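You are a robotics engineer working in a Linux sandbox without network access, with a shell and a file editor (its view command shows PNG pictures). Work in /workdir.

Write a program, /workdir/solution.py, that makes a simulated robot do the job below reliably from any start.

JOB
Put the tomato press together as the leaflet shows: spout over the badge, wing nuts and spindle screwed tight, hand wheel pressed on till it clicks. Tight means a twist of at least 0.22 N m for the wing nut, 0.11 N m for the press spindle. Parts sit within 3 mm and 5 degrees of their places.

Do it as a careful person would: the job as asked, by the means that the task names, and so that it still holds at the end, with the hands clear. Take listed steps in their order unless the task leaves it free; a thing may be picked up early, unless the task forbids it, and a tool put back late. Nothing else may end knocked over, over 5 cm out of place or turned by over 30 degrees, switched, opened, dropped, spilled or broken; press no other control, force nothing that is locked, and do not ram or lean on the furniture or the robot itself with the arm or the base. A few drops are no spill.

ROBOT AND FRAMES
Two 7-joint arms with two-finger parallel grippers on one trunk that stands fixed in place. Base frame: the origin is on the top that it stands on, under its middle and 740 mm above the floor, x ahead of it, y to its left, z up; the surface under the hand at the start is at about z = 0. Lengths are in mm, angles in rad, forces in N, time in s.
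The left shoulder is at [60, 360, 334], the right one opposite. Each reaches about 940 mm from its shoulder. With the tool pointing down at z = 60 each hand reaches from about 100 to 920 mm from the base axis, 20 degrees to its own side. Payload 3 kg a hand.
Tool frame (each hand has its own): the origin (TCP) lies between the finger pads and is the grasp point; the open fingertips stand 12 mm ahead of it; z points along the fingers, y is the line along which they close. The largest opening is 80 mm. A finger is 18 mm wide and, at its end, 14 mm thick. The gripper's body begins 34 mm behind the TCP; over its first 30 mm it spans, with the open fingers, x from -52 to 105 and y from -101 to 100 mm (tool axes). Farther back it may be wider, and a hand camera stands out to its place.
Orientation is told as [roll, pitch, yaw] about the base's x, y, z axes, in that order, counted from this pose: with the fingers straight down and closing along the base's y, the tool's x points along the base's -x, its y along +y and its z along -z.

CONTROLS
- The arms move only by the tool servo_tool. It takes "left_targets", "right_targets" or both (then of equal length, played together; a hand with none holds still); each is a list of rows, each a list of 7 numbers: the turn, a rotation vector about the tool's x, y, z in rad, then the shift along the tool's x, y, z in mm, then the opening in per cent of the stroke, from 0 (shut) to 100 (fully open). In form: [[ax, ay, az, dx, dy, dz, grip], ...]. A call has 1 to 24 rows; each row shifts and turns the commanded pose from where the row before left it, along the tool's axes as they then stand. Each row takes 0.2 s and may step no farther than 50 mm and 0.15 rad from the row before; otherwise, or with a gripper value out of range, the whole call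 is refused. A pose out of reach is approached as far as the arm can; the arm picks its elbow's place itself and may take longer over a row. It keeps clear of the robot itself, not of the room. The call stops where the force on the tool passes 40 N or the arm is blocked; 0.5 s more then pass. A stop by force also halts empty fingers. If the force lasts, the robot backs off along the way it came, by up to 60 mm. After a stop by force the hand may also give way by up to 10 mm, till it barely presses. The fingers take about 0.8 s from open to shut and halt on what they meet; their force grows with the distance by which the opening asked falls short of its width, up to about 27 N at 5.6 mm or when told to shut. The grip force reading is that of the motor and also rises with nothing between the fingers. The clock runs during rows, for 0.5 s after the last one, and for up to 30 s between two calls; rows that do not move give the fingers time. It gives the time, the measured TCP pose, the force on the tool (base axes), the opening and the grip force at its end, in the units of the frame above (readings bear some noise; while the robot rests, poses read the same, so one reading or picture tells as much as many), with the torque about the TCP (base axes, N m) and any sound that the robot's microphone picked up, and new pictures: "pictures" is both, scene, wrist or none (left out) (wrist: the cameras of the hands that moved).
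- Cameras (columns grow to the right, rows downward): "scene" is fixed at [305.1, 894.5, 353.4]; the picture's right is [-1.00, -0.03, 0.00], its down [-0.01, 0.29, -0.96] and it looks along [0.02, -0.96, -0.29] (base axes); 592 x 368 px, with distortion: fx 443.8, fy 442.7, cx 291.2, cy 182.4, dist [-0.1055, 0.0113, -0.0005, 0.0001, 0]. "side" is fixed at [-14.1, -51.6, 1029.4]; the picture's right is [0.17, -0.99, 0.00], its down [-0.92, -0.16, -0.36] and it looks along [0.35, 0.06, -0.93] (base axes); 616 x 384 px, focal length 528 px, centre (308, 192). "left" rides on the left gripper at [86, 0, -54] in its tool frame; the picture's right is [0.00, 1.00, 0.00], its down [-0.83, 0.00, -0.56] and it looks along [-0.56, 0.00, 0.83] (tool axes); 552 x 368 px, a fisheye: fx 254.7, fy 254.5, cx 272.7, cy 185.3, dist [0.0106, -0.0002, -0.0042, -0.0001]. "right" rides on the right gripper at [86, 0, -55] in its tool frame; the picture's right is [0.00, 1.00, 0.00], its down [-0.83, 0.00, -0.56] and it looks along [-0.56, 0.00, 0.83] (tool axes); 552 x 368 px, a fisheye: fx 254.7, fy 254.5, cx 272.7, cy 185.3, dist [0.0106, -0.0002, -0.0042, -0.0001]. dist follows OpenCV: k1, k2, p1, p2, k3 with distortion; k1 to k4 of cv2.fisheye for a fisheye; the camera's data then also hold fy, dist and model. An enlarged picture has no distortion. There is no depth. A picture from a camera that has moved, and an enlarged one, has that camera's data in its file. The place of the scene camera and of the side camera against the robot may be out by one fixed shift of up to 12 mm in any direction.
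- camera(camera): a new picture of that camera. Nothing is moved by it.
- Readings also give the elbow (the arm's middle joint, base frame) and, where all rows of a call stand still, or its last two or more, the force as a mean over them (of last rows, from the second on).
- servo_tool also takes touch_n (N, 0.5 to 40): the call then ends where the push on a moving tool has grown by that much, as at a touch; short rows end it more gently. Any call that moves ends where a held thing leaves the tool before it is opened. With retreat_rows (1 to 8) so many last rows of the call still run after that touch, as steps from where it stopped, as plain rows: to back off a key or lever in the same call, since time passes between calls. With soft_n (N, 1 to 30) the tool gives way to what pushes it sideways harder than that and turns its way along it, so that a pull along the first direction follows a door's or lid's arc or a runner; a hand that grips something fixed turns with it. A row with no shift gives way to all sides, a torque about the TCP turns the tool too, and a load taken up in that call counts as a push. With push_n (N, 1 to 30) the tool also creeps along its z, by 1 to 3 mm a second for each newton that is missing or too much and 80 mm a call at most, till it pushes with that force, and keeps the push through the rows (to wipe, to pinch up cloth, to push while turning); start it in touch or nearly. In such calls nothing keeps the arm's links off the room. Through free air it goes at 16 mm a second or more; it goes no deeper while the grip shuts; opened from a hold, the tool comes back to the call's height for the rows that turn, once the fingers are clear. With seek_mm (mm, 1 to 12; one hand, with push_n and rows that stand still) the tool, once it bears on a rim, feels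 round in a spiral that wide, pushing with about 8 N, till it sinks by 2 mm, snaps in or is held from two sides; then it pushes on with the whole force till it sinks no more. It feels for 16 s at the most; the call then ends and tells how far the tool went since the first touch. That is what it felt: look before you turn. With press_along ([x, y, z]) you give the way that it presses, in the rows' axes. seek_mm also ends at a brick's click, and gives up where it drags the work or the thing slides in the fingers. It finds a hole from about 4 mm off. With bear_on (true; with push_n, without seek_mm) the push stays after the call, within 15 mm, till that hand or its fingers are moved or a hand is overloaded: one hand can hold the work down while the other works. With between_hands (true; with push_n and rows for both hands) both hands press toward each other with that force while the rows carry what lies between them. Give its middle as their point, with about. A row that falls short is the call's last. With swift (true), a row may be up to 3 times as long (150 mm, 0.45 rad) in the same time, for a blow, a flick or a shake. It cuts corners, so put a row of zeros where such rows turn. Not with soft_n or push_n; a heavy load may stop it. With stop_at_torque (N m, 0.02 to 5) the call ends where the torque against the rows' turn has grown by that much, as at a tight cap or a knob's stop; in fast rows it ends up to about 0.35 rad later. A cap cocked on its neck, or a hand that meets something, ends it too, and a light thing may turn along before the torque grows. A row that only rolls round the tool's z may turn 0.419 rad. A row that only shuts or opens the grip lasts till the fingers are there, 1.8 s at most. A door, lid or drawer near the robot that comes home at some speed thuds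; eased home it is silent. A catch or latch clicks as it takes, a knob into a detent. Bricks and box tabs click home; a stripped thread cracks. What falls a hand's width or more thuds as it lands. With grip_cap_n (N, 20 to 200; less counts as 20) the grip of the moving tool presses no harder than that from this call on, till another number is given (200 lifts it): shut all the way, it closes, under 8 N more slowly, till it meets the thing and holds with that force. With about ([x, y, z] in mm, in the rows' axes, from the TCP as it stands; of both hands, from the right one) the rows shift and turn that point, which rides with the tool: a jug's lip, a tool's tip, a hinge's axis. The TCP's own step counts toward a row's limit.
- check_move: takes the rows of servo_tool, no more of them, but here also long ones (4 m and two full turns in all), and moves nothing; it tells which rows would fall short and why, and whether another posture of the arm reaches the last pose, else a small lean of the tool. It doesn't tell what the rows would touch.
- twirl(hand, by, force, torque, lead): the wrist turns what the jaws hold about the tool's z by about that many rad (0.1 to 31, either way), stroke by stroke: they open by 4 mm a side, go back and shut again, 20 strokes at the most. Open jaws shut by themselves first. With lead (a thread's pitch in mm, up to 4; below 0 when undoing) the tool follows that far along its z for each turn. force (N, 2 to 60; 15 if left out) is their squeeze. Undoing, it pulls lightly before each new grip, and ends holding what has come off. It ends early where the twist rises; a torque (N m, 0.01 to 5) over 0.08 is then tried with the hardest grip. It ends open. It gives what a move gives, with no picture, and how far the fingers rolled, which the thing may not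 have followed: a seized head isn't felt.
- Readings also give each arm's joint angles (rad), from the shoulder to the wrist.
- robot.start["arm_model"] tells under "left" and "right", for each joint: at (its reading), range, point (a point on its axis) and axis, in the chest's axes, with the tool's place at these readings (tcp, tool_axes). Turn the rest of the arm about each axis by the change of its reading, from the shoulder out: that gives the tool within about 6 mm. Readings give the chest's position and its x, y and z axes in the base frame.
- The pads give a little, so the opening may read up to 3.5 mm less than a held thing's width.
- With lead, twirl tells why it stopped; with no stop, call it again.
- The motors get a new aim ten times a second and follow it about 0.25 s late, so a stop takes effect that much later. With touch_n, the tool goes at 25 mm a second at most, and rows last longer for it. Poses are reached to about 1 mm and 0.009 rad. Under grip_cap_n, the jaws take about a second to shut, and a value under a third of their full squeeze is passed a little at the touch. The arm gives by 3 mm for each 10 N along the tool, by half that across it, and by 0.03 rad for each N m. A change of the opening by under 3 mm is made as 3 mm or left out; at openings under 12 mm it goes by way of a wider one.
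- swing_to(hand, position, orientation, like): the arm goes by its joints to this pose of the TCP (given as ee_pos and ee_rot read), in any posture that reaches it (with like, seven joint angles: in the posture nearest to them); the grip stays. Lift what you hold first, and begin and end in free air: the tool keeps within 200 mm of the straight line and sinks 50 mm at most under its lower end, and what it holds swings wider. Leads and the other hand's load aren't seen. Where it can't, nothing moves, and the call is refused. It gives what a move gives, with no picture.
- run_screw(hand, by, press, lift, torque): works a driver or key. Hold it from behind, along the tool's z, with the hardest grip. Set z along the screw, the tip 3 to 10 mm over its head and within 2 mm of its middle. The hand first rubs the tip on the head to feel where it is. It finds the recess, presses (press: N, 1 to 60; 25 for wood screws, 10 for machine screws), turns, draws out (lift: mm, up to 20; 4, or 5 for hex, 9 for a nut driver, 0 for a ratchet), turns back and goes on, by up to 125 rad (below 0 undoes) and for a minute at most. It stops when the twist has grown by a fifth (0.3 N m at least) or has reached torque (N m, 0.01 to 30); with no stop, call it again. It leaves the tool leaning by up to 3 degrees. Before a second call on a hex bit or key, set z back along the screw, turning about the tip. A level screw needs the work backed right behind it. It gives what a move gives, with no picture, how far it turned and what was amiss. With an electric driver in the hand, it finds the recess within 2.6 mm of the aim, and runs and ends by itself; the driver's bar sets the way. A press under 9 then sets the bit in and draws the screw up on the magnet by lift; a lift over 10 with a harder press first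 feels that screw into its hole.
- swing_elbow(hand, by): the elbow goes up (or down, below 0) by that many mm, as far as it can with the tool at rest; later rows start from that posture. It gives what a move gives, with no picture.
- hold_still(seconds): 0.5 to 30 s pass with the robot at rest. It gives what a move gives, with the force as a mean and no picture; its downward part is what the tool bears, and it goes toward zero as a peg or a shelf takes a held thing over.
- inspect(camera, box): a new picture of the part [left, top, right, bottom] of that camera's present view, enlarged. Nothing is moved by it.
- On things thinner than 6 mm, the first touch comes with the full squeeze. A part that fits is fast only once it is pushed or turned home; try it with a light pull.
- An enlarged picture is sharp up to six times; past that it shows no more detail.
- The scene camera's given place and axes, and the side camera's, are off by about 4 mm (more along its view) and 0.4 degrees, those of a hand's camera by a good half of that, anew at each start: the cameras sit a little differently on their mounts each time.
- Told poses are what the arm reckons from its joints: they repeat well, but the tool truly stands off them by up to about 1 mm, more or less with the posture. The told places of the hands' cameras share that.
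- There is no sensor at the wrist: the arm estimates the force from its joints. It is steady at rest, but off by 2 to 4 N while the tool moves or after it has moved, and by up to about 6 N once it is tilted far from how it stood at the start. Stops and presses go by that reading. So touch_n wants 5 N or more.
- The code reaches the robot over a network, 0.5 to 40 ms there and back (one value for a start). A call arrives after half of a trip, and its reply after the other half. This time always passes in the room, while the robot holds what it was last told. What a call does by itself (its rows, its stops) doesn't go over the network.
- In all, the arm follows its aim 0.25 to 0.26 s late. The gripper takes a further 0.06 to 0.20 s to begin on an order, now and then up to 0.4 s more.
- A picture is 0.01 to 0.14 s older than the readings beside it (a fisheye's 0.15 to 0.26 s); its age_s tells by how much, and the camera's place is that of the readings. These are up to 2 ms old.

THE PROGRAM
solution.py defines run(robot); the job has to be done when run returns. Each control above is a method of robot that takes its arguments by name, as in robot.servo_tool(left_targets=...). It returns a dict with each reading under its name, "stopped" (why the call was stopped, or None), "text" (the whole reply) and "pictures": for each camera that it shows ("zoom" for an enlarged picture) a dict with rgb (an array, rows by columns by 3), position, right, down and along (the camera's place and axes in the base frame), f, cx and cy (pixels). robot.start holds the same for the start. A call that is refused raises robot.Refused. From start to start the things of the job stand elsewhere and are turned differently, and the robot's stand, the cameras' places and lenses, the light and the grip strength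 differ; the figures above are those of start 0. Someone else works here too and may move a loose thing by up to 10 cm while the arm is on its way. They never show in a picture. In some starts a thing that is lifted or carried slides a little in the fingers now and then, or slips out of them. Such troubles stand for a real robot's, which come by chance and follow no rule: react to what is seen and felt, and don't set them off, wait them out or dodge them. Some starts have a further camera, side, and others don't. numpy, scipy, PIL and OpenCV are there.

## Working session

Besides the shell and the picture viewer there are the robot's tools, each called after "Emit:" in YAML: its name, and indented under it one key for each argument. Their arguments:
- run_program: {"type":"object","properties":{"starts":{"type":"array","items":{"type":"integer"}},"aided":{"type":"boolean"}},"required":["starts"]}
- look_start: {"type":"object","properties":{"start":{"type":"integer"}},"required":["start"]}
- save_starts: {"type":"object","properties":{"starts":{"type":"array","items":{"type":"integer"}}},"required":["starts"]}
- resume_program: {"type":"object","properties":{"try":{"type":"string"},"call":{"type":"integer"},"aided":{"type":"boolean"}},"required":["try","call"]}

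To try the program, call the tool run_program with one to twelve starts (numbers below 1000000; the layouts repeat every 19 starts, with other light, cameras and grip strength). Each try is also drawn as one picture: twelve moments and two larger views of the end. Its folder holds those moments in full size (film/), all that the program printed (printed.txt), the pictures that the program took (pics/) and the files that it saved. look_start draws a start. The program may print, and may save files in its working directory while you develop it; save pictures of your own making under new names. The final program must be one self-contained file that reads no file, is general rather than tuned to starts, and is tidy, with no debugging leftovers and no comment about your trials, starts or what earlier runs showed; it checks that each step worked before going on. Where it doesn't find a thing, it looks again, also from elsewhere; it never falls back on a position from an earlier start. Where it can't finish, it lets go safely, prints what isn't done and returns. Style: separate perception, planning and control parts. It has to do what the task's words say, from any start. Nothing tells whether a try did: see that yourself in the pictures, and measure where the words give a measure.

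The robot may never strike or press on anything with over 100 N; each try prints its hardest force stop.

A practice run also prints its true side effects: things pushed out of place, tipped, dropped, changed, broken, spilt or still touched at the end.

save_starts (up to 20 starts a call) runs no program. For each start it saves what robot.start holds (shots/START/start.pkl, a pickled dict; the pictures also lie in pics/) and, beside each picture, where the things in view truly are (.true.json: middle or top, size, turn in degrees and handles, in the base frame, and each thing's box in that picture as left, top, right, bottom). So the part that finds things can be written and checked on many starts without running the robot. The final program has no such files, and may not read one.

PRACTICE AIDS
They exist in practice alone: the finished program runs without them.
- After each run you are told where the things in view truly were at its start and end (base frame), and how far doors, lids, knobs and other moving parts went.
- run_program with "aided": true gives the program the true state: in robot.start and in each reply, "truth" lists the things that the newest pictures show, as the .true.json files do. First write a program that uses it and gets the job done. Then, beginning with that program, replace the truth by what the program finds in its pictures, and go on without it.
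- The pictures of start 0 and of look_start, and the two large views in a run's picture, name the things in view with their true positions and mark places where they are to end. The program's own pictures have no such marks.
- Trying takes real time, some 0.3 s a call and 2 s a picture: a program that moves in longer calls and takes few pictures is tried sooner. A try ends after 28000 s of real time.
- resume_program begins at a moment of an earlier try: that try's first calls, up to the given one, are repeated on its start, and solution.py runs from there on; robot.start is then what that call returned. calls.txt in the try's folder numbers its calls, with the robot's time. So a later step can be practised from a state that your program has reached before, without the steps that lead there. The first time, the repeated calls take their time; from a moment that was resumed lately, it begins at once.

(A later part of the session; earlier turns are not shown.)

```bash
cd /workdir && cat src/e_zgrasps.py src/f_control.py
```

```text
# ======================================================================================
# Planning II: grips, and the moves that bring a part to its place
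# ======================================================================================

PAD_MIDDLE = 3.4


class Grasp(NamedTuple):
    pose: np.ndarray     # of the tool, in the part's frame
    width: float
    lean: float          # of the tool against the part's axis
    cost: float


def pinches(point, width, leans, spins=(0.0,), depths=(PAD_MIDDLE, 6.0, 8.0), cost=0.0):
    """Grips across a point of a part. The depth is how far ahead of the TCP that point lies."""
    return [Grasp(shift(*point) @ rot_z(spin) @ rot_y(lean) @ TOOL_DOWN @ shift(z=-depth), width, lean,
                  cost + 0.6 * abs(lean) + 0.25 * (depth - depths[0]))
            for lean in np.radians(leans) for spin in spins for depth in depths]


def wall_pinches(radius, height, width, angles):
    grasps = pinches((0, radius, height), width, (0, -15, 15, 30), (0.0, math.pi), (PAD_MIDDLE,))
    return [g._replace(pose=rot_z(a) @ g.pose) for a in angles for g in grasps]


SLIGHT_LEANS = (0, -15, 15, -30, 30, 45)
ALL_LEANS = (0, *[sign * lean for lean in (15, 30, 40, 50, 62, 75, 90, 110, 130) for sign in (1, -1)])
QUARTER = math.pi / 2
GRASPS = {
    "basin": wall_pinches(58.75, 17.5, 2.5, np.radians([0, -20, 20, -40, 40, -135, 135, -150, 150])),
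    "disc": pinches((0, 0, 18), 23.6, SLIGHT_LEANS),
    "drum": wall_pinches(46.5, 57, 3.0, [0.0]),
    "plate": pinches((0, 0, 46), 23.6, SLIGHT_LEANS + (-45, 60, -60, 75, 90), depths=(PAD_MIDDLE,)),
    "button": pinches((0, 0, 8), 24, ALL_LEANS, depths=(6.0, 8.0)),
    "sleeve": pinches((0, 0, 104), 20, (0,), depths=(PAD_MIDDLE,))
    + pinches((0, 0, 97), 20, ALL_LEANS[1:15], depths=(PAD_MIDDLE, 6.0), cost=0.5),
    "crossbar": pinches((0, 0, 9), 32, SLIGHT_LEANS[:5], depths=(5.0, 7.0))
    + pinches((28, 0, 9), 32, SLIGHT_LEANS[:5], (0.0, math.pi), (5.0, 7.0), cost=2.0),
    "washer": pinches((0, 0, 1.5), 22, (0, -15, 15), depths=(8.0, 9.5, 11.3)),
    "nut": pinches((0, 0, 15), 41.5, ALL_LEANS + (150, -150, 180), (QUARTER,), (PAD_MIDDLE, 6.0, 8.0, 9.2))
    + [Grasp(shift(z=7) @ rot_x(QUARTER) @ g.pose, 14.5, QUARTER, g.cost)
       for g in pinches((0, 0, 0), 14.5, (0,), (0.0, math.pi), (6.0,), cost=3.0)],
    "spindle": pinches((0, 0, 46), 23.6, ALL_LEANS)
    + pinches((0, 0, 22), 12.5, (-90, 90), depths=(PAD_MIDDLE,), cost=3.0),
    "wheel": pinches((0, 0, 20), 56, SLIGHT_LEANS + (-45,), depths=(PAD_MIDDLE, 6.0)),
}


class Place(NamedTuple):
    """Somewhere for a part to be: all the poses that will do."""

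    poses: list
    entry: float = 0.0
    drop: float = 0.0
    support: Body = None
    straight: bool = False     # whether the hand must be in line with the part
    cost: float = 0.0


class Hold(NamedTuple):
    """A hand on a part."""

    part: np.ndarray
    grasp: Grasp
    opening: float
    rise: float
    cost: float
    joints: np.ndarray = None
    hover: np.ndarray = None

    @property
    def tool(self):
        return moved(self.part @ self.grasp.pose, self.rise * UP)


class Move(NamedTuple):
    side: str
    pick: Hold
    put: Hold
    place: Place

    @property
    def cost(self):
        return self.pick.cost + self.put.cost + self.pick.grasp.cost + self.place.cost


def hand_points(gap, load=None, grasp=None):
    """Points on the hand, and on a shape that it holds, in the tool's frame."""
    points = [HAND.surface(12.0), finger_points(gap, 8.0)]
    if load is not None:
        points.append(apply(inverse(grasp), load.surface(9.0)))
    return np.concatenate(points)


def clears_part(shape, hold):
    """Whether the open hand can come straight down to its hold without touching the part."""
    points = np.concatenate([finger_points(hold.opening, 3.0), PALM])
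    lifted = apply(hold.grasp.pose, points) + np.array([-1.2, 2, 5, 9, 14, 22, 34])[:, None, None] * hold.part[2, :3]
    return not shape.contains(lifted, -1.5).any()


class MovePlanner:
    """Finds the first of the moves that take one part to its goal."""

    def __init__(self, body, spaces):
        self.body, self.spaces, self.grasps = body, spaces, GRASPS[body.kind]
        self._fitting, self._reached = {}, {}

    def _fitting_holds(self, place, index):
        """The holds with one grasp for which the hand has room."""
        key = id(place), index
        if key not in self._fitting:
            grasp, space, holds = self.grasps[index], self.spaces["left"], {}
            tools = np.array(place.poses) @ grasp.pose
            for rise, play in itertools.product(sorted({0.0, place.drop / 2, place.drop}), (6.0, 3.5)):
                opening = min(max(grasp.width + 2 * play, 13.0), FULL_GAP)
                todo = np.array([k for k, tool in enumerate(tools) if k not in holds and tool[2, 2] < 0.2], int)
                poses = shift(z=rise) @ tools[todo]
                fits = space.hand_free(poses, opening, 1.5)
                fits[fits] = space.fingers_free(poses[fits], grasp.width - 1, 0.0)
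                roomy = space.hand_free(poses[fits], opening, 4.5)
                for k, easy in zip(todo[fits], roomy):
                    cost = 0.2 * rise + 0.2 * (6 - play) + (0.0 if easy else 1.0) + 0.5 * (1 + tools[k, 2, 2])
                    cost += 4.0 * abs(tools[k, 2, 1])
                    holds[k] = Hold(place.poses[k], grasp, opening, rise, cost)
            self._fitting[key] = place, sorted(holds.values(), key=lambda hold: hold.cost)
        return self._fitting[key][1]

    def _best_hold(self, side, place, index):
        key = side, id(place), index
        if key not in self._reached:
            space, holds = self.spaces[side], self._fitting_holds(place, index)
            joints, strain = space.best_postures([hold.tool for hold in holds], wrist_room=place.straight)
            ranked = [hold._replace(joints=q, cost=hold.cost + s) for hold, q, s in zip(holds, joints, strain) if s < np.inf]
            ranked.sort(key=lambda hold: hold.cost)
            checked = (self._with_hover(space, hold, place) for hold in ranked[:8])
            self._reached[key] = next((hold for hold in checked if hold), None)
        return self._reached[key]

    def _with_hover(self, space, hold, place):
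        for opening in (hold.opening, hold.opening + 10):
            hold = hold._replace(opening=min(opening, FULL_GAP))
            if clears_part(self.body.shape, hold) and space.hand_free([hold.tool], hold.opening, 1.5)[0]:
                points = hand_points(hold.opening, self.body.shape, hold.grasp.pose)
                hover = space.rise_clear(hold.joints, points, max(place.entry + 20, 45))
                return None if hover is None else hold._replace(hover=hover)
        return None

    def carry(self, start, end):
        """The cheapest single move between two places, or None."""
        bounds = []
        for index, grasp in enumerate(self.grasps):
            if (grasp.lean == 0 or not end.straight) and self._fitting_holds(start, index) \
                    and self._fitting_holds(end, index):
                least = sum(self._fitting_holds(place, index)[0].cost for place in (start, end))
                bounds.append((least + grasp.cost + end.cost, index))
        best = None
        for bound, index in sorted(bounds):
            if best and best.cost < bound + 1.5:
                break
            for side in self.spaces:
                pick = self._best_hold(side, start, index)
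                put = pick and self._best_hold(side, end, index)
                if put and (not best or Move(side, pick, put, end).cost < best.cost):
                    best = Move(side, pick, put, end)
        return best

    def _place_at(self, pose):
        return Place(look_alikes(self.body.kind, pose))

    def _by_way_of(self, start, stands, goal):
        best = None
        for stand in stands:
            if best and best.cost < stand.cost + 6:
                break
            move = self.carry(start, stand)
            if move and (not best or move.cost < best.cost) and self.carry(self._place_at(move.put.part), goal):
                best = move
        return best

    def first_move(self, goal, stands, spots):
        """Straight to the goal; else to a stand where the part is gripped anew; else to an open spot."""
        start = self._place_at(self.body.pose)
        move = self.carry(start, goal) or self._by_way_of(start, stands, goal)
        for spot in [] if move else spots:
            move = self.carry(start, spot)
            there = move and self._place_at(move.put.part)
            if move and (self.carry(there, goal) or self._by_way_of(there, stands, goal)):
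                return move
            move = None
        return move


def all_yaws(pose):
    return [shift(*pose[:3, 3]) @ rot_z(a) @ placed(pose, (0, 0, 0)) for a in circle_of(24)]


def goal_of(fit, mate):
    pose = mate.pose @ shift(*fit.seat)
    if fit.kind not in ("basin", "crossbar"):
        pose = shift(*pose[:3, 3])
    poses = all_yaws(pose) if fit.kind == "nut" else look_alikes(fit.kind, pose)
    return Place(poses, fit.entry, fit.drop, mate, straight=fit.fixing != "rests")


def open_ground(boards, heights, radius):
    """Points on the boards that have flat ground all round, and the board of each."""
    found = []
    for board in boards:
        points = apply(board.pose, [(x, y, BOARD_TOP) for x in (-85, 0, 85) for y in (-90, 0, 90)])
        found += [(p, board) for p in points[heights.height(points, radius) < BOARD_TOP + 1]]
    return found


def stands_for(body, scene, heights):
    """Where a part may be stood upright, to be gripped anew from above."""
    stands = []

    def add(pose, support, cost, entry=0.0):
        if heights.height(pose[:3, 3], 24.0) < pose[2, 3] + entry + 2:
            poses = look_alikes(body.kind, pose) if body.kind == "basin" else all_yaws(shift(*pose[:3, 3]))
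            stands.append(Place(poses, entry, support=support, cost=cost))

    for support in scene.built:
        if (body.kind, support.kind) == ("nut", "crossbar"):
            for x in (-46, 46):
                add(support.pose @ shift(x, 0, 16), support, 0.0)
    for board in scene.boards:
        if (body.kind, board.kind) == ("spindle", "peg board"):
            add(board.pose @ TUBE @ shift(z=10), board, 0.0, 32.0)
        if (body.kind, board.kind) == ("nut", "peg board"):
            for peg in WASHER_PEGS:
                add(board.pose @ peg @ shift(z=16), board, 2.0, 6.0)
    if body.kind not in ("spindle", "sleeve"):
        for point, board in open_ground(scene.boards, heights, min(body.shape.reach, 60.0) + 15):
            add(placed(body.pose if body.kind == "basin" else np.eye(4), point), board,
                3.0 + np.linalg.norm(point - body.middle) / 300)
    return sorted(stands, key=lambda stand: stand.cost)[:8]


def spots_for(body, scene, heights):
    """Where a part may be laid down as it lies now, but with room around it."""
    ground = open_ground(scene.boards, heights, body.shape.reach + 25)
    ground.sort(key=lambda found: np.linalg.norm(found[0] - [380, body.middle[1] / 2, 0]))
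    spots = []
    for point, board in ground[:4]:
        for yaw in circle_of(4):
            pose = rot_z(yaw - yaw_of(body.pose @ rot_y(-QUARTER))) @ body.pose
            pose = moved(pose, point - apply(pose, body.shape.middle))
            lowest = apply(pose, body.shape.surface(3.0))[:, 2].min()
            spots.append(Place([moved(pose, (BOARD_TOP - lowest) * UP)], support=board))
    return spots


# ======================================================================================
# Control I: one arm's motions, grip and camera
# ======================================================================================

class Trouble(Exception):
    """A step that did not go as planned."""


class Arm:
    """Drives one arm and keeps track of its state and of what it holds."""

    ROW_SHIFT, ROW_TURN, ROW_ROLL, ROWS = 40.0, 0.14, 0.4, 24
    FIELD = np.array([[-180.0, -170.0], [180.0, 165.0]])    # the useful part of the fisheye picture

    def __init__(self, robot, side):
        self.robot, self.side = robot, side
        self.model = Kinematics(side, robot.start)
        self.read(robot.start)
        self.opening = self.gap
        self.load, self.grip = None, np.eye(4)
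        self.lens = robot.start["pictures"][side]
        self.told_mount = placed(CAMERA_MOUNT, apply(inverse(self.pose), self.lens["position"]))
        self.mount_error = np.eye(4)

    def read(self, reply):
        def value(name):
            return np.array(reply[f"{self.side}_{name}"], float)

        self.reply = reply
        self.pose = pose_from_reading(value("ee_pos"), value("ee_rot"))
        self.joints, self.gap = value("joint angles"), float(value("finger_gap"))
        self.force, self.torque = value("ft_force"), value("torque")
        return reply

    def points(self):
        return hand_points(self.gap, self.load and self.load.shape, inverse(self.grip))

    def blockers(self, tool):
        held = [(self.load.shape, tool @ self.grip)] if self.load else []
        return [(FINGER, tool @ frame) for frame in finger_frames(self.gap)] + held

    def rows(self, rows, **options):
        """Play rows of (turn, shift) in the tool's axes. Returns why they were stopped, or None."""
        grip = float(np.clip(self.opening / FULL_GAP * 100, 0, 100))
        for first in range(0, len(rows), self.ROWS):
            targets = [[*map(float, row), grip] for row in rows[first:first + self.ROWS]]
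            self.read(self.robot.servo_tool(**{self.side + "_targets": targets}, pictures="none", **options))
            if self.reply["stopped"]:
                return self.reply["stopped"]
        return None

    def move(self, goal, step=ROW_SHIFT, **options):
        """A straight move of the tool. Returns why it was stopped, or None."""
        change = inverse(self.pose) @ goal
        spin = rotation_vector(change)
        count = int(max(np.linalg.norm(change[:3, 3]) / step, np.linalg.norm(spin) / self.ROW_TURN)) + 1
        return self.rows([[*spin / count, *turn(-spin * k / count)[:3, :3] @ change[:3, 3] / count]
                          for k in range(count)], **options)

    def go(self, goal, step=ROW_SHIFT):
        """A straight move through free air."""
        stop = self.move(goal, step)
        if stop or np.linalg.norm(self.pose[:3, 3] - goal[:3, 3]) > 8:
            raise Trouble(f"the {self.side} hand did not get where it was sent ({stop or 'out of reach'})")

    def settle(self, goal, point=(0.0, 0.0, 0.0), tolerance=0.35):
        """Move until the given point of the tool is level with where the goal pose has it."""
        self.go(goal, 25.0)
        for _ in range(5):
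            miss = apply(goal, point) - apply(self.pose, point)
            lean = np.linalg.norm(rotation_vector(inverse(self.pose) @ goal))
            if np.linalg.norm(miss[:2]) < tolerance and abs(miss[2]) < 1.0 and lean < 0.015:
                break
            self.go(goal if lean > 0.012 else moved(self.pose, 0.7 * miss))
        note("settle", _, miss, lean)

    def lower(self, steps, **options):
        """Straight down by the given steps."""
        return self.rows([[0, 0, 0, *(-step * self.pose[2, :3])] for step in steps], **options)

    def swing(self, joints):
        """Go to a posture along the straight line in joint space, in short hops.
        Returns the posture to which the robot refused to go, or None."""
        hops = int((np.abs(joints - self.joints) / [0.7, 0.7, 0.9, 0.7, 1.2, 1.2, 2.9]).max()) + 1
        for waypoint in np.linspace(self.joints, joints, hops + 1)[1:]:
            pose = self.model.tool(waypoint)
            try:
                self.read(self.robot.swing_to(hand=self.side, position=pose[:3, 3].tolist(),
                                              orientation=angles_of(pose).tolist(), like=waypoint.tolist()))
            except self.robot.Refused as refusal:
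                note("refused", self.side, self.joints, waypoint, refusal)
                return waypoint
            if np.abs((self.joints - waypoint)[[1, 3, 5]]).max() > 0.05:
                note("swing off", self.side, waypoint, self.joints - waypoint, self.pose[:3, 3] - pose[:3, 3])
            if self.reply["stopped"]:
                raise Trouble(f"the {self.side} arm was stopped: {self.reply['stopped']}")
        return None

    def set_opening(self, opening, **options):
        self.opening = opening
        self.rows([[0.0] * 6], **options)

    def rest(self, seconds=0.5):
        self.read(self.robot.hold_still(seconds=seconds))

    def offsets_of(self, tool, points):
        """Where points show in the hand camera's fisheye picture, from its centre."""
        local = apply(inverse(tool @ self.told_mount), points)
        angles = np.arctan2(np.hypot(local[..., 0], local[..., 1]), local[..., 2])
        return self.lens["f"] * angles[..., None] * unit(local[..., :2])

    def sees(self, tool, point, border=25):
        offset, eye = self.offsets_of(tool, point), (tool @ self.told_mount)[:3, 3]
        inside = (offset > self.FIELD[0] + border).all() and (offset < self.FIELD[1] - border).all()
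        return inside and not any(hidden_by(*blocker, point[None], eye)[0] for blocker in self.blockers(tool)[:2])

    def photo(self, points, margin):
        """An enlarged picture of the points and a margin around them. The arm should be at rest."""
        points = (np.reshape(points, (-1, 1, 3)) + margin * np.r_[np.eye(3), -np.eye(3)]).reshape(-1, 3)
        offsets = np.clip(self.offsets_of(self.pose, points), *self.FIELD)
        half = np.minimum(max(np.ptp(offsets, axis=0).max() / 2, 46), np.ptp(self.FIELD, axis=0) / 2)
        middle = np.clip((offsets.min(0) + offsets.max(0)) / 2, self.FIELD[0] + half, self.FIELD[1] - half)
        middle += self.lens["cx"], self.lens["cy"]
        frame = [int(v) for v in (*(middle - half), *(middle + half))]
        picture = self.robot.inspect(camera=self.side, box=frame)["pictures"]["zoom"]
        return View(np.asarray(picture["rgb"]), camera_pose(picture) @ self.mount_error, picture["f"],
                    (picture["cx"] - 0.5, picture["cy"] - 0.5), self.blockers(self.pose))

    def calibrate(self):
        """Find how the camera really sits on the hand, from pictures of the finger pads."""
        self.mount_error, shots = np.eye(4), []
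        for gap in (24.0, 76.0):
            self.set_opening(gap)
            self.rest()
            for side in (-1, 1):
                view = self.photo(apply(self.pose, (0, side * (gap / 2 + 5), 2)), 21.0)
                view.pose = self.told_mount
                shots.append((view, pad_edges(self.gap, side)))
        error, support = true_mount(shots)
        note("mount", self.side, error[:3, 3], support)
        if support > 0.6:
            self.mount_error = error
        return support > 0.6
```

```bash
cd /workdir && cat src/g_skills.py dev/log.py dev/truth.py dev/y1.py build.py
```

```text
# ======================================================================================
# Control II: both arms among the things on the table
# ======================================================================================

PARKED = {"left": np.array([-0.6, -0.75, 0, 2.35, 0, 1.54, 0]), "right": np.array([0.0, -0.75, 0, 2.35, 0, 1.54, 0])}
TOUCH = 7.0


class Rig:
    """Moves the arms without collisions, and takes pictures."""

    def __init__(self, robot, scene):
        self.scene = scene
        self.arms = {side: Arm(robot, side) for side in SIDES}

    def other(self, arm):
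        return self.arms["left" if arm.side == "right" else "right"]

    def space(self, arm, heights=None, other_joints=None):
        other = self.other(arm)
        heights = heights or HeightMap(self.scene.bodies([arm.load]))
        return FreeSpace(heights, self.scene.walls, arm.model, other.model,
                         other.joints if other_joints is None else other_joints)

    def travel(self, arm, joints):
        space, points = self.space(arm), arm.points()
        for _ in range(6):
            if not space.travel_free(arm.joints, points)[0]:
                hover = space.rise_clear(arm.joints, points, 10)
                if hover is not None:
                    arm.go(arm.model.tool(hover))
            path = space.path(arm.joints, joints, points)
            if path is None:
                break
            refused = next((r for r in map(arm.swing, path) if r is not None), None)
            if refused is None:
                return
            arm.model.shunned.append(refused)
        raise Trouble(f"the {arm.side} arm finds no way to where it is needed")

    def park(self, arm):
        if np.abs(arm.joints - PARKED[arm.side]).max() > 0.2:
            self.travel(arm, PARKED[arm.side])

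    def take_turn(self, side):
        """The arm of that side, with the other one out of its way."""
        self.park(self.other(self.arms[side]))
        return self.arms[side]

    def two_views(self, arm, subject, margin):
        """Pictures of some points from beside the hand's present pose and from that pose itself."""
        point = np.reshape(subject, (-1, 3)).mean(0)
        home, space, points = arm.pose, self.space(arm), arm.points()
        sight = unit((home @ CAMERA_MOUNT)[:3, 3] - point)

        def merit(pose):
            other_sight = unit((pose @ CAMERA_MOUNT)[:3, 3] - point)
            return min(math.acos(np.clip(sight @ other_sight, -1, 1)), 0.5) + 0.5 * other_sight[2] - 0.002 * pose[2, 3]

        poses = [moved(home, (reach * math.cos(a), reach * math.sin(a), lift))
                 for a in circle_of(12) for reach in (45, 80) for lift in (0, 30, 70)]
        views = []
        for pose in sorted(poses, key=merit, reverse=True):
            way = [home, placed(home, [*home[:2, 3], pose[2, 3]]), pose]
            if arm.sees(pose, point) and space.way_free(arm.joints, way, points):
                for via in way[1:] if pose[2, 3] > home[2, 3] else way[2:]:
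                    arm.go(via)
                arm.rest()
                views.append(arm.photo(subject, margin))
                for via in way[1::-1] if pose[2, 3] > home[2, 3] else way[:1]:
                    arm.go(via)
                break
        arm.rest()
        return views + [arm.photo(subject, margin)]


class Handler:
    """Picks parts up and sets them down."""

    def __init__(self, rig):
        self.rig, self.scene = rig, rig.scene

    def pick(self, arm, body, hold):
        """Take a part. Returns False if it lies otherwise than was thought."""
        arm.set_opening(hold.opening)
        self.rig.travel(arm, hold.hover)
        views = self.rig.two_views(arm, body.surface(9.0), 8.0)
        others = self.scene.blockers([body])
        body.pose = fit_pose(body.shape, hold.part, views, doubt=(0.05, 0.05, 0.2, 5, 5, 3), others=others)
        support = edge_support(body.shape, body.pose, views, others)
        tool = body.pose @ hold.grasp.pose
        note("pick", body.kind, arm.side, body.middle, tilt_of(body.pose), "moved", tool[:3, 3] - hold.tool[:3, 3], support)
        show(views, [(body.shape, body.pose)])
        if support < 0.4:
            raise Trouble(f"the {body.kind} is not where it was")
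        if np.linalg.norm(tool[:3, 3] - hold.tool[:3, 3]) > 3.5:
            return False
        hover = arm.pose
        arm.settle(moved(tool, 22 * UP), tolerance=0.6)
        height = arm.pose[2, 3] - tool[2, 3]
        stop = arm.lower([height / 8] * 8, touch_n=TOUCH + 2)
        note("down", stop, arm.pose[:3, 3] - tool[:3, 3], arm.force)
        if arm.pose[2, 3] > tool[2, 3] + 3:
            arm.go(hover)
            raise Trouble(f"the fingers met something on their way to the {body.kind}")
        arm.set_opening(0.0)
        note("shut", arm.gap, arm.reply[arm.side + "_finger_force"], arm.pose[:3, 3] - tool[:3, 3], arm.force)
        arm.load, arm.grip = body, inverse(arm.pose) @ body.pose
        arm.grip = moved(arm.grip, (0, -apply(arm.grip, hold.grasp.pose[:3, 3])[1], 0))
        arm.lower([-4.0] * 3 + [-10.0] * 2)
        arm.go(placed(arm.pose, [*arm.pose[:2, 3], hover[2, 3]]), 25.0)
        note("lifted", arm.gap, arm.force, arm.reply["stopped"])
        if arm.gap < hold.grasp.width / 2:
            arm.load = None
            return False
        return True

    def check_grip(self, arm):
        """Measure how the held part sits in the fingers."""
        body = arm.load
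        view = arm.photo(apply(arm.pose @ arm.grip, body.shape.surface(9.0)), 6.0)
        view.pose, view.blockers = inverse(arm.pose) @ view.pose, arm.blockers(np.eye(4))[:2]
        grip = fit_pose(body.shape, arm.grip, [view], doubt=(0.03, 0.1, 0.05, 1.0, 0.5, 1.0))
        support = edge_support(body.shape, grip, [view])
        note("grip", body.kind, grip[:3, 3] - arm.grip[:3, 3], rotation_vector(grip @ inverse(arm.grip)), support)
        show([view], [(body.shape, grip)])
        arm.grip = grip

    def put(self, arm, hold, place):
        body, support = arm.load, place.support
        self.rig.travel(arm, hold.hover)
        seat = inverse(support.pose) @ hold.part
        mouth = hold.part[:3, 3] + place.entry * UP
        views = self.rig.two_views(arm, mouth, 25 if body.kind in ("sleeve", "washer", "nut", "button") else 90)
        self.check_grip(arm)
        others = self.scene.blockers([body, support])
        support.pose = fit_pose(support.shape, support.pose, views, doubt=(1e-4, 1e-4, 0.02, 3, 3, 2), others=others)
        target = support.pose @ seat
        note("target", support.kind, support.pose[:3, 3], target[:3, 3] - hold.part[:3, 3], edge_support(support.shape, support.pose, views, others))
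        show(views, [(support.shape, support.pose)], others)
        tool = target @ inverse(arm.grip)
        hover = arm.pose
        arm.settle(moved(tool, (place.entry + 5) * UP), arm.grip[:3, 3])
        for goal_height, step in ((max(place.entry - 5, 4), 1.0), (4 + hold.rise, 4.0), (hold.rise - (0 if place.drop else 3), 1.0)):
            left = arm.pose[2, 3] - tool[2, 3] - goal_height
            if left > 0.5:
                count = int(math.ceil(left / step))
                stop = arm.lower([left / count] * count, touch_n=TOUCH)
                note("lower", stop, apply(arm.pose, arm.grip[:3, 3]) - target[:3, 3], arm.force, arm.torque)
                if stop:
                    break
        body.pose = target
        arm.load = None
        arm.set_opening(hold.opening)
        note("open", arm.gap, arm.force)
        arm.lower([-4.0] * 3)
        arm.go(placed(arm.pose, [*arm.pose[:2, 3], hover[2, 3]]), 25.0)


import pickle as _pk, time as _tm, os as _os
np.set_printoptions(suppress=True,linewidth=220,precision=2,floatmode='fixed')
_L=dict(f=None,n=0,calls=0,t=0,robot=None)
def note(*a):
    if _L['f'] is None: _L['f']=open('log.txt','w')
    print('[%d]'%_L['calls'],*[('%.3f'%x if isinstance(x,float) else x) for x in a],file=_L['f'],flush=True)
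def show(views,items,others=()):
    for v in views:
        im=v.rgb[:,:,::-1].astype(np.float32);g=200/max(np.percentile(im,97),1)
        im=np.clip(255*(im*g/255)**0.75,0,255).astype(np.uint8).copy()
        for sh,pose in items:
            p,t=visible_edges(sh,pose,v,others)
            for u in v.project(apply(pose,p)): cv2.circle(im,(int(round(u[0]*16)),int(round(u[1]*16))),14,(0,255,0),-1,cv2.LINE_AA,4)
        _L['n']+=1;cv2.imwrite('s%03d_%d.jpg'%(_L['n'],_L['calls']),im)
class Counted:
    def __init__(s,r,first=0): s.r=r;s.start=r.start;s.Refused=r.Refused;_L['calls']=first;s.last=r.start
    def __getattr__(s,k):
        f=getattr(s.r,k)
        def g(**kw):
            _L['calls']+=1
            r=f(**kw)
            if 'left_ee_pos' in r: s.last=r
            return r
        return g
def tell(robot,kinds=None):
    r=robot.camera(camera='side')
    for t in r.get('truth',[]):
        if kinds is None or any(k in t['name'] for k in kinds): note('  TRUTH',t['name'],t['centre'],t['yaw'],t['tilt'],t.get('foot_top_z'))
NAMES={'press base':'base','juice basin':'basin','draining disc':'disc','pierced drum':'drum','pressing plate':'plate','thrust button':'button','press crossbar':'crossbar','column sleeve':'sleeve','washer':'washer','wing nut':'nut','press spindle':'spindle','hand wheel':'wheel','press leaflet':'leaflet'}
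def truth_scene(things):
    sc=Scene()
    for t in things:
        k=NAMES.get(t['name'])
        if not k: continue
        yaw=math.radians(t['yaw']+(90 if k=='leaflet' else 0))
        b=Body(k,shift(*t['centre'])@rot_z(yaw)@rot_x(math.radians(t['tilt']))@shift(*-SHAPES[k].middle))
        (sc.built if k=='base' else sc.others if k=='leaflet' else sc.loose).append(b)
    s=sorted((b.middle for b in sc.loose if b.kind=='sleeve'),key=lambda p:-p[1])
    w=sorted((b.middle for b in sc.loose if b.kind=='washer'),key=lambda p:-p[1])
    d=s[0]+s[1]-w[0]-w[1];a=math.atan2(d[1],d[0])-math.atan2(-15,180)
    peg=shift(s[0][0],s[0][1],0)@rot_z(a)@shift(-20,-100)
    c=np.round(peg[:2,3]/10)*10
    sc.boards=[Body('peg board',peg),Body('drying board',shift(c[0]+3,c[1]+542))]
    sc.walls=(740+c[0]-340,-635+c[1]+250)
    return sc
def run(robot):
    robot=Counted(robot)
    sc=truth_scene(robot.start['truth']);rig=Rig(robot,sc);hd=Handler(rig)
    for a in rig.arms.values():
        a.move(placed(a.pose,[430,a.pose[1,3],370]));a.calibrate()
    for fit in LEAFLET_STEPS[:10]:
        body=[b for b in sc.loose if b.kind==fit.kind][0]
        for rep in range(5):
            H=HeightMap(sc.bodies([body]));sp={s:rig.space(a,H,PARKED[rig.other(a).side]) for s,a in rig.arms.items()}
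            goal=goal_of(fit,sc.part(fit.mate))
            m=MovePlanner(body,sp).first_move(goal,stands_for(body,sc,H),spots_for(body,sc,H))
            note('=====',fit.kind,m.side,m.pick.grasp.lean,m.cost,m.place is goal,m.pick.opening,m.put.opening,m.put.rise)
            arm=rig.take_turn(m.side)
            if not hd.pick(arm,body,m.pick): continue
            hd.put(arm,m.put,m.place)
            if m.place is goal: break
        sc.loose.remove(body);sc.built.append(body)
        rig.park(arm);tell(robot,[fit.kind,'base'])
import sys,glob
"""build.py [extra files]: concatenates src/*.py (without the task, if an extra file is given) into solution.py"""
extra=sys.argv[1:]
files=sorted(glob.glob('src/*.py'))
open('solution.py','w').write(''.join(open(f).read() for f in files+extra))
```

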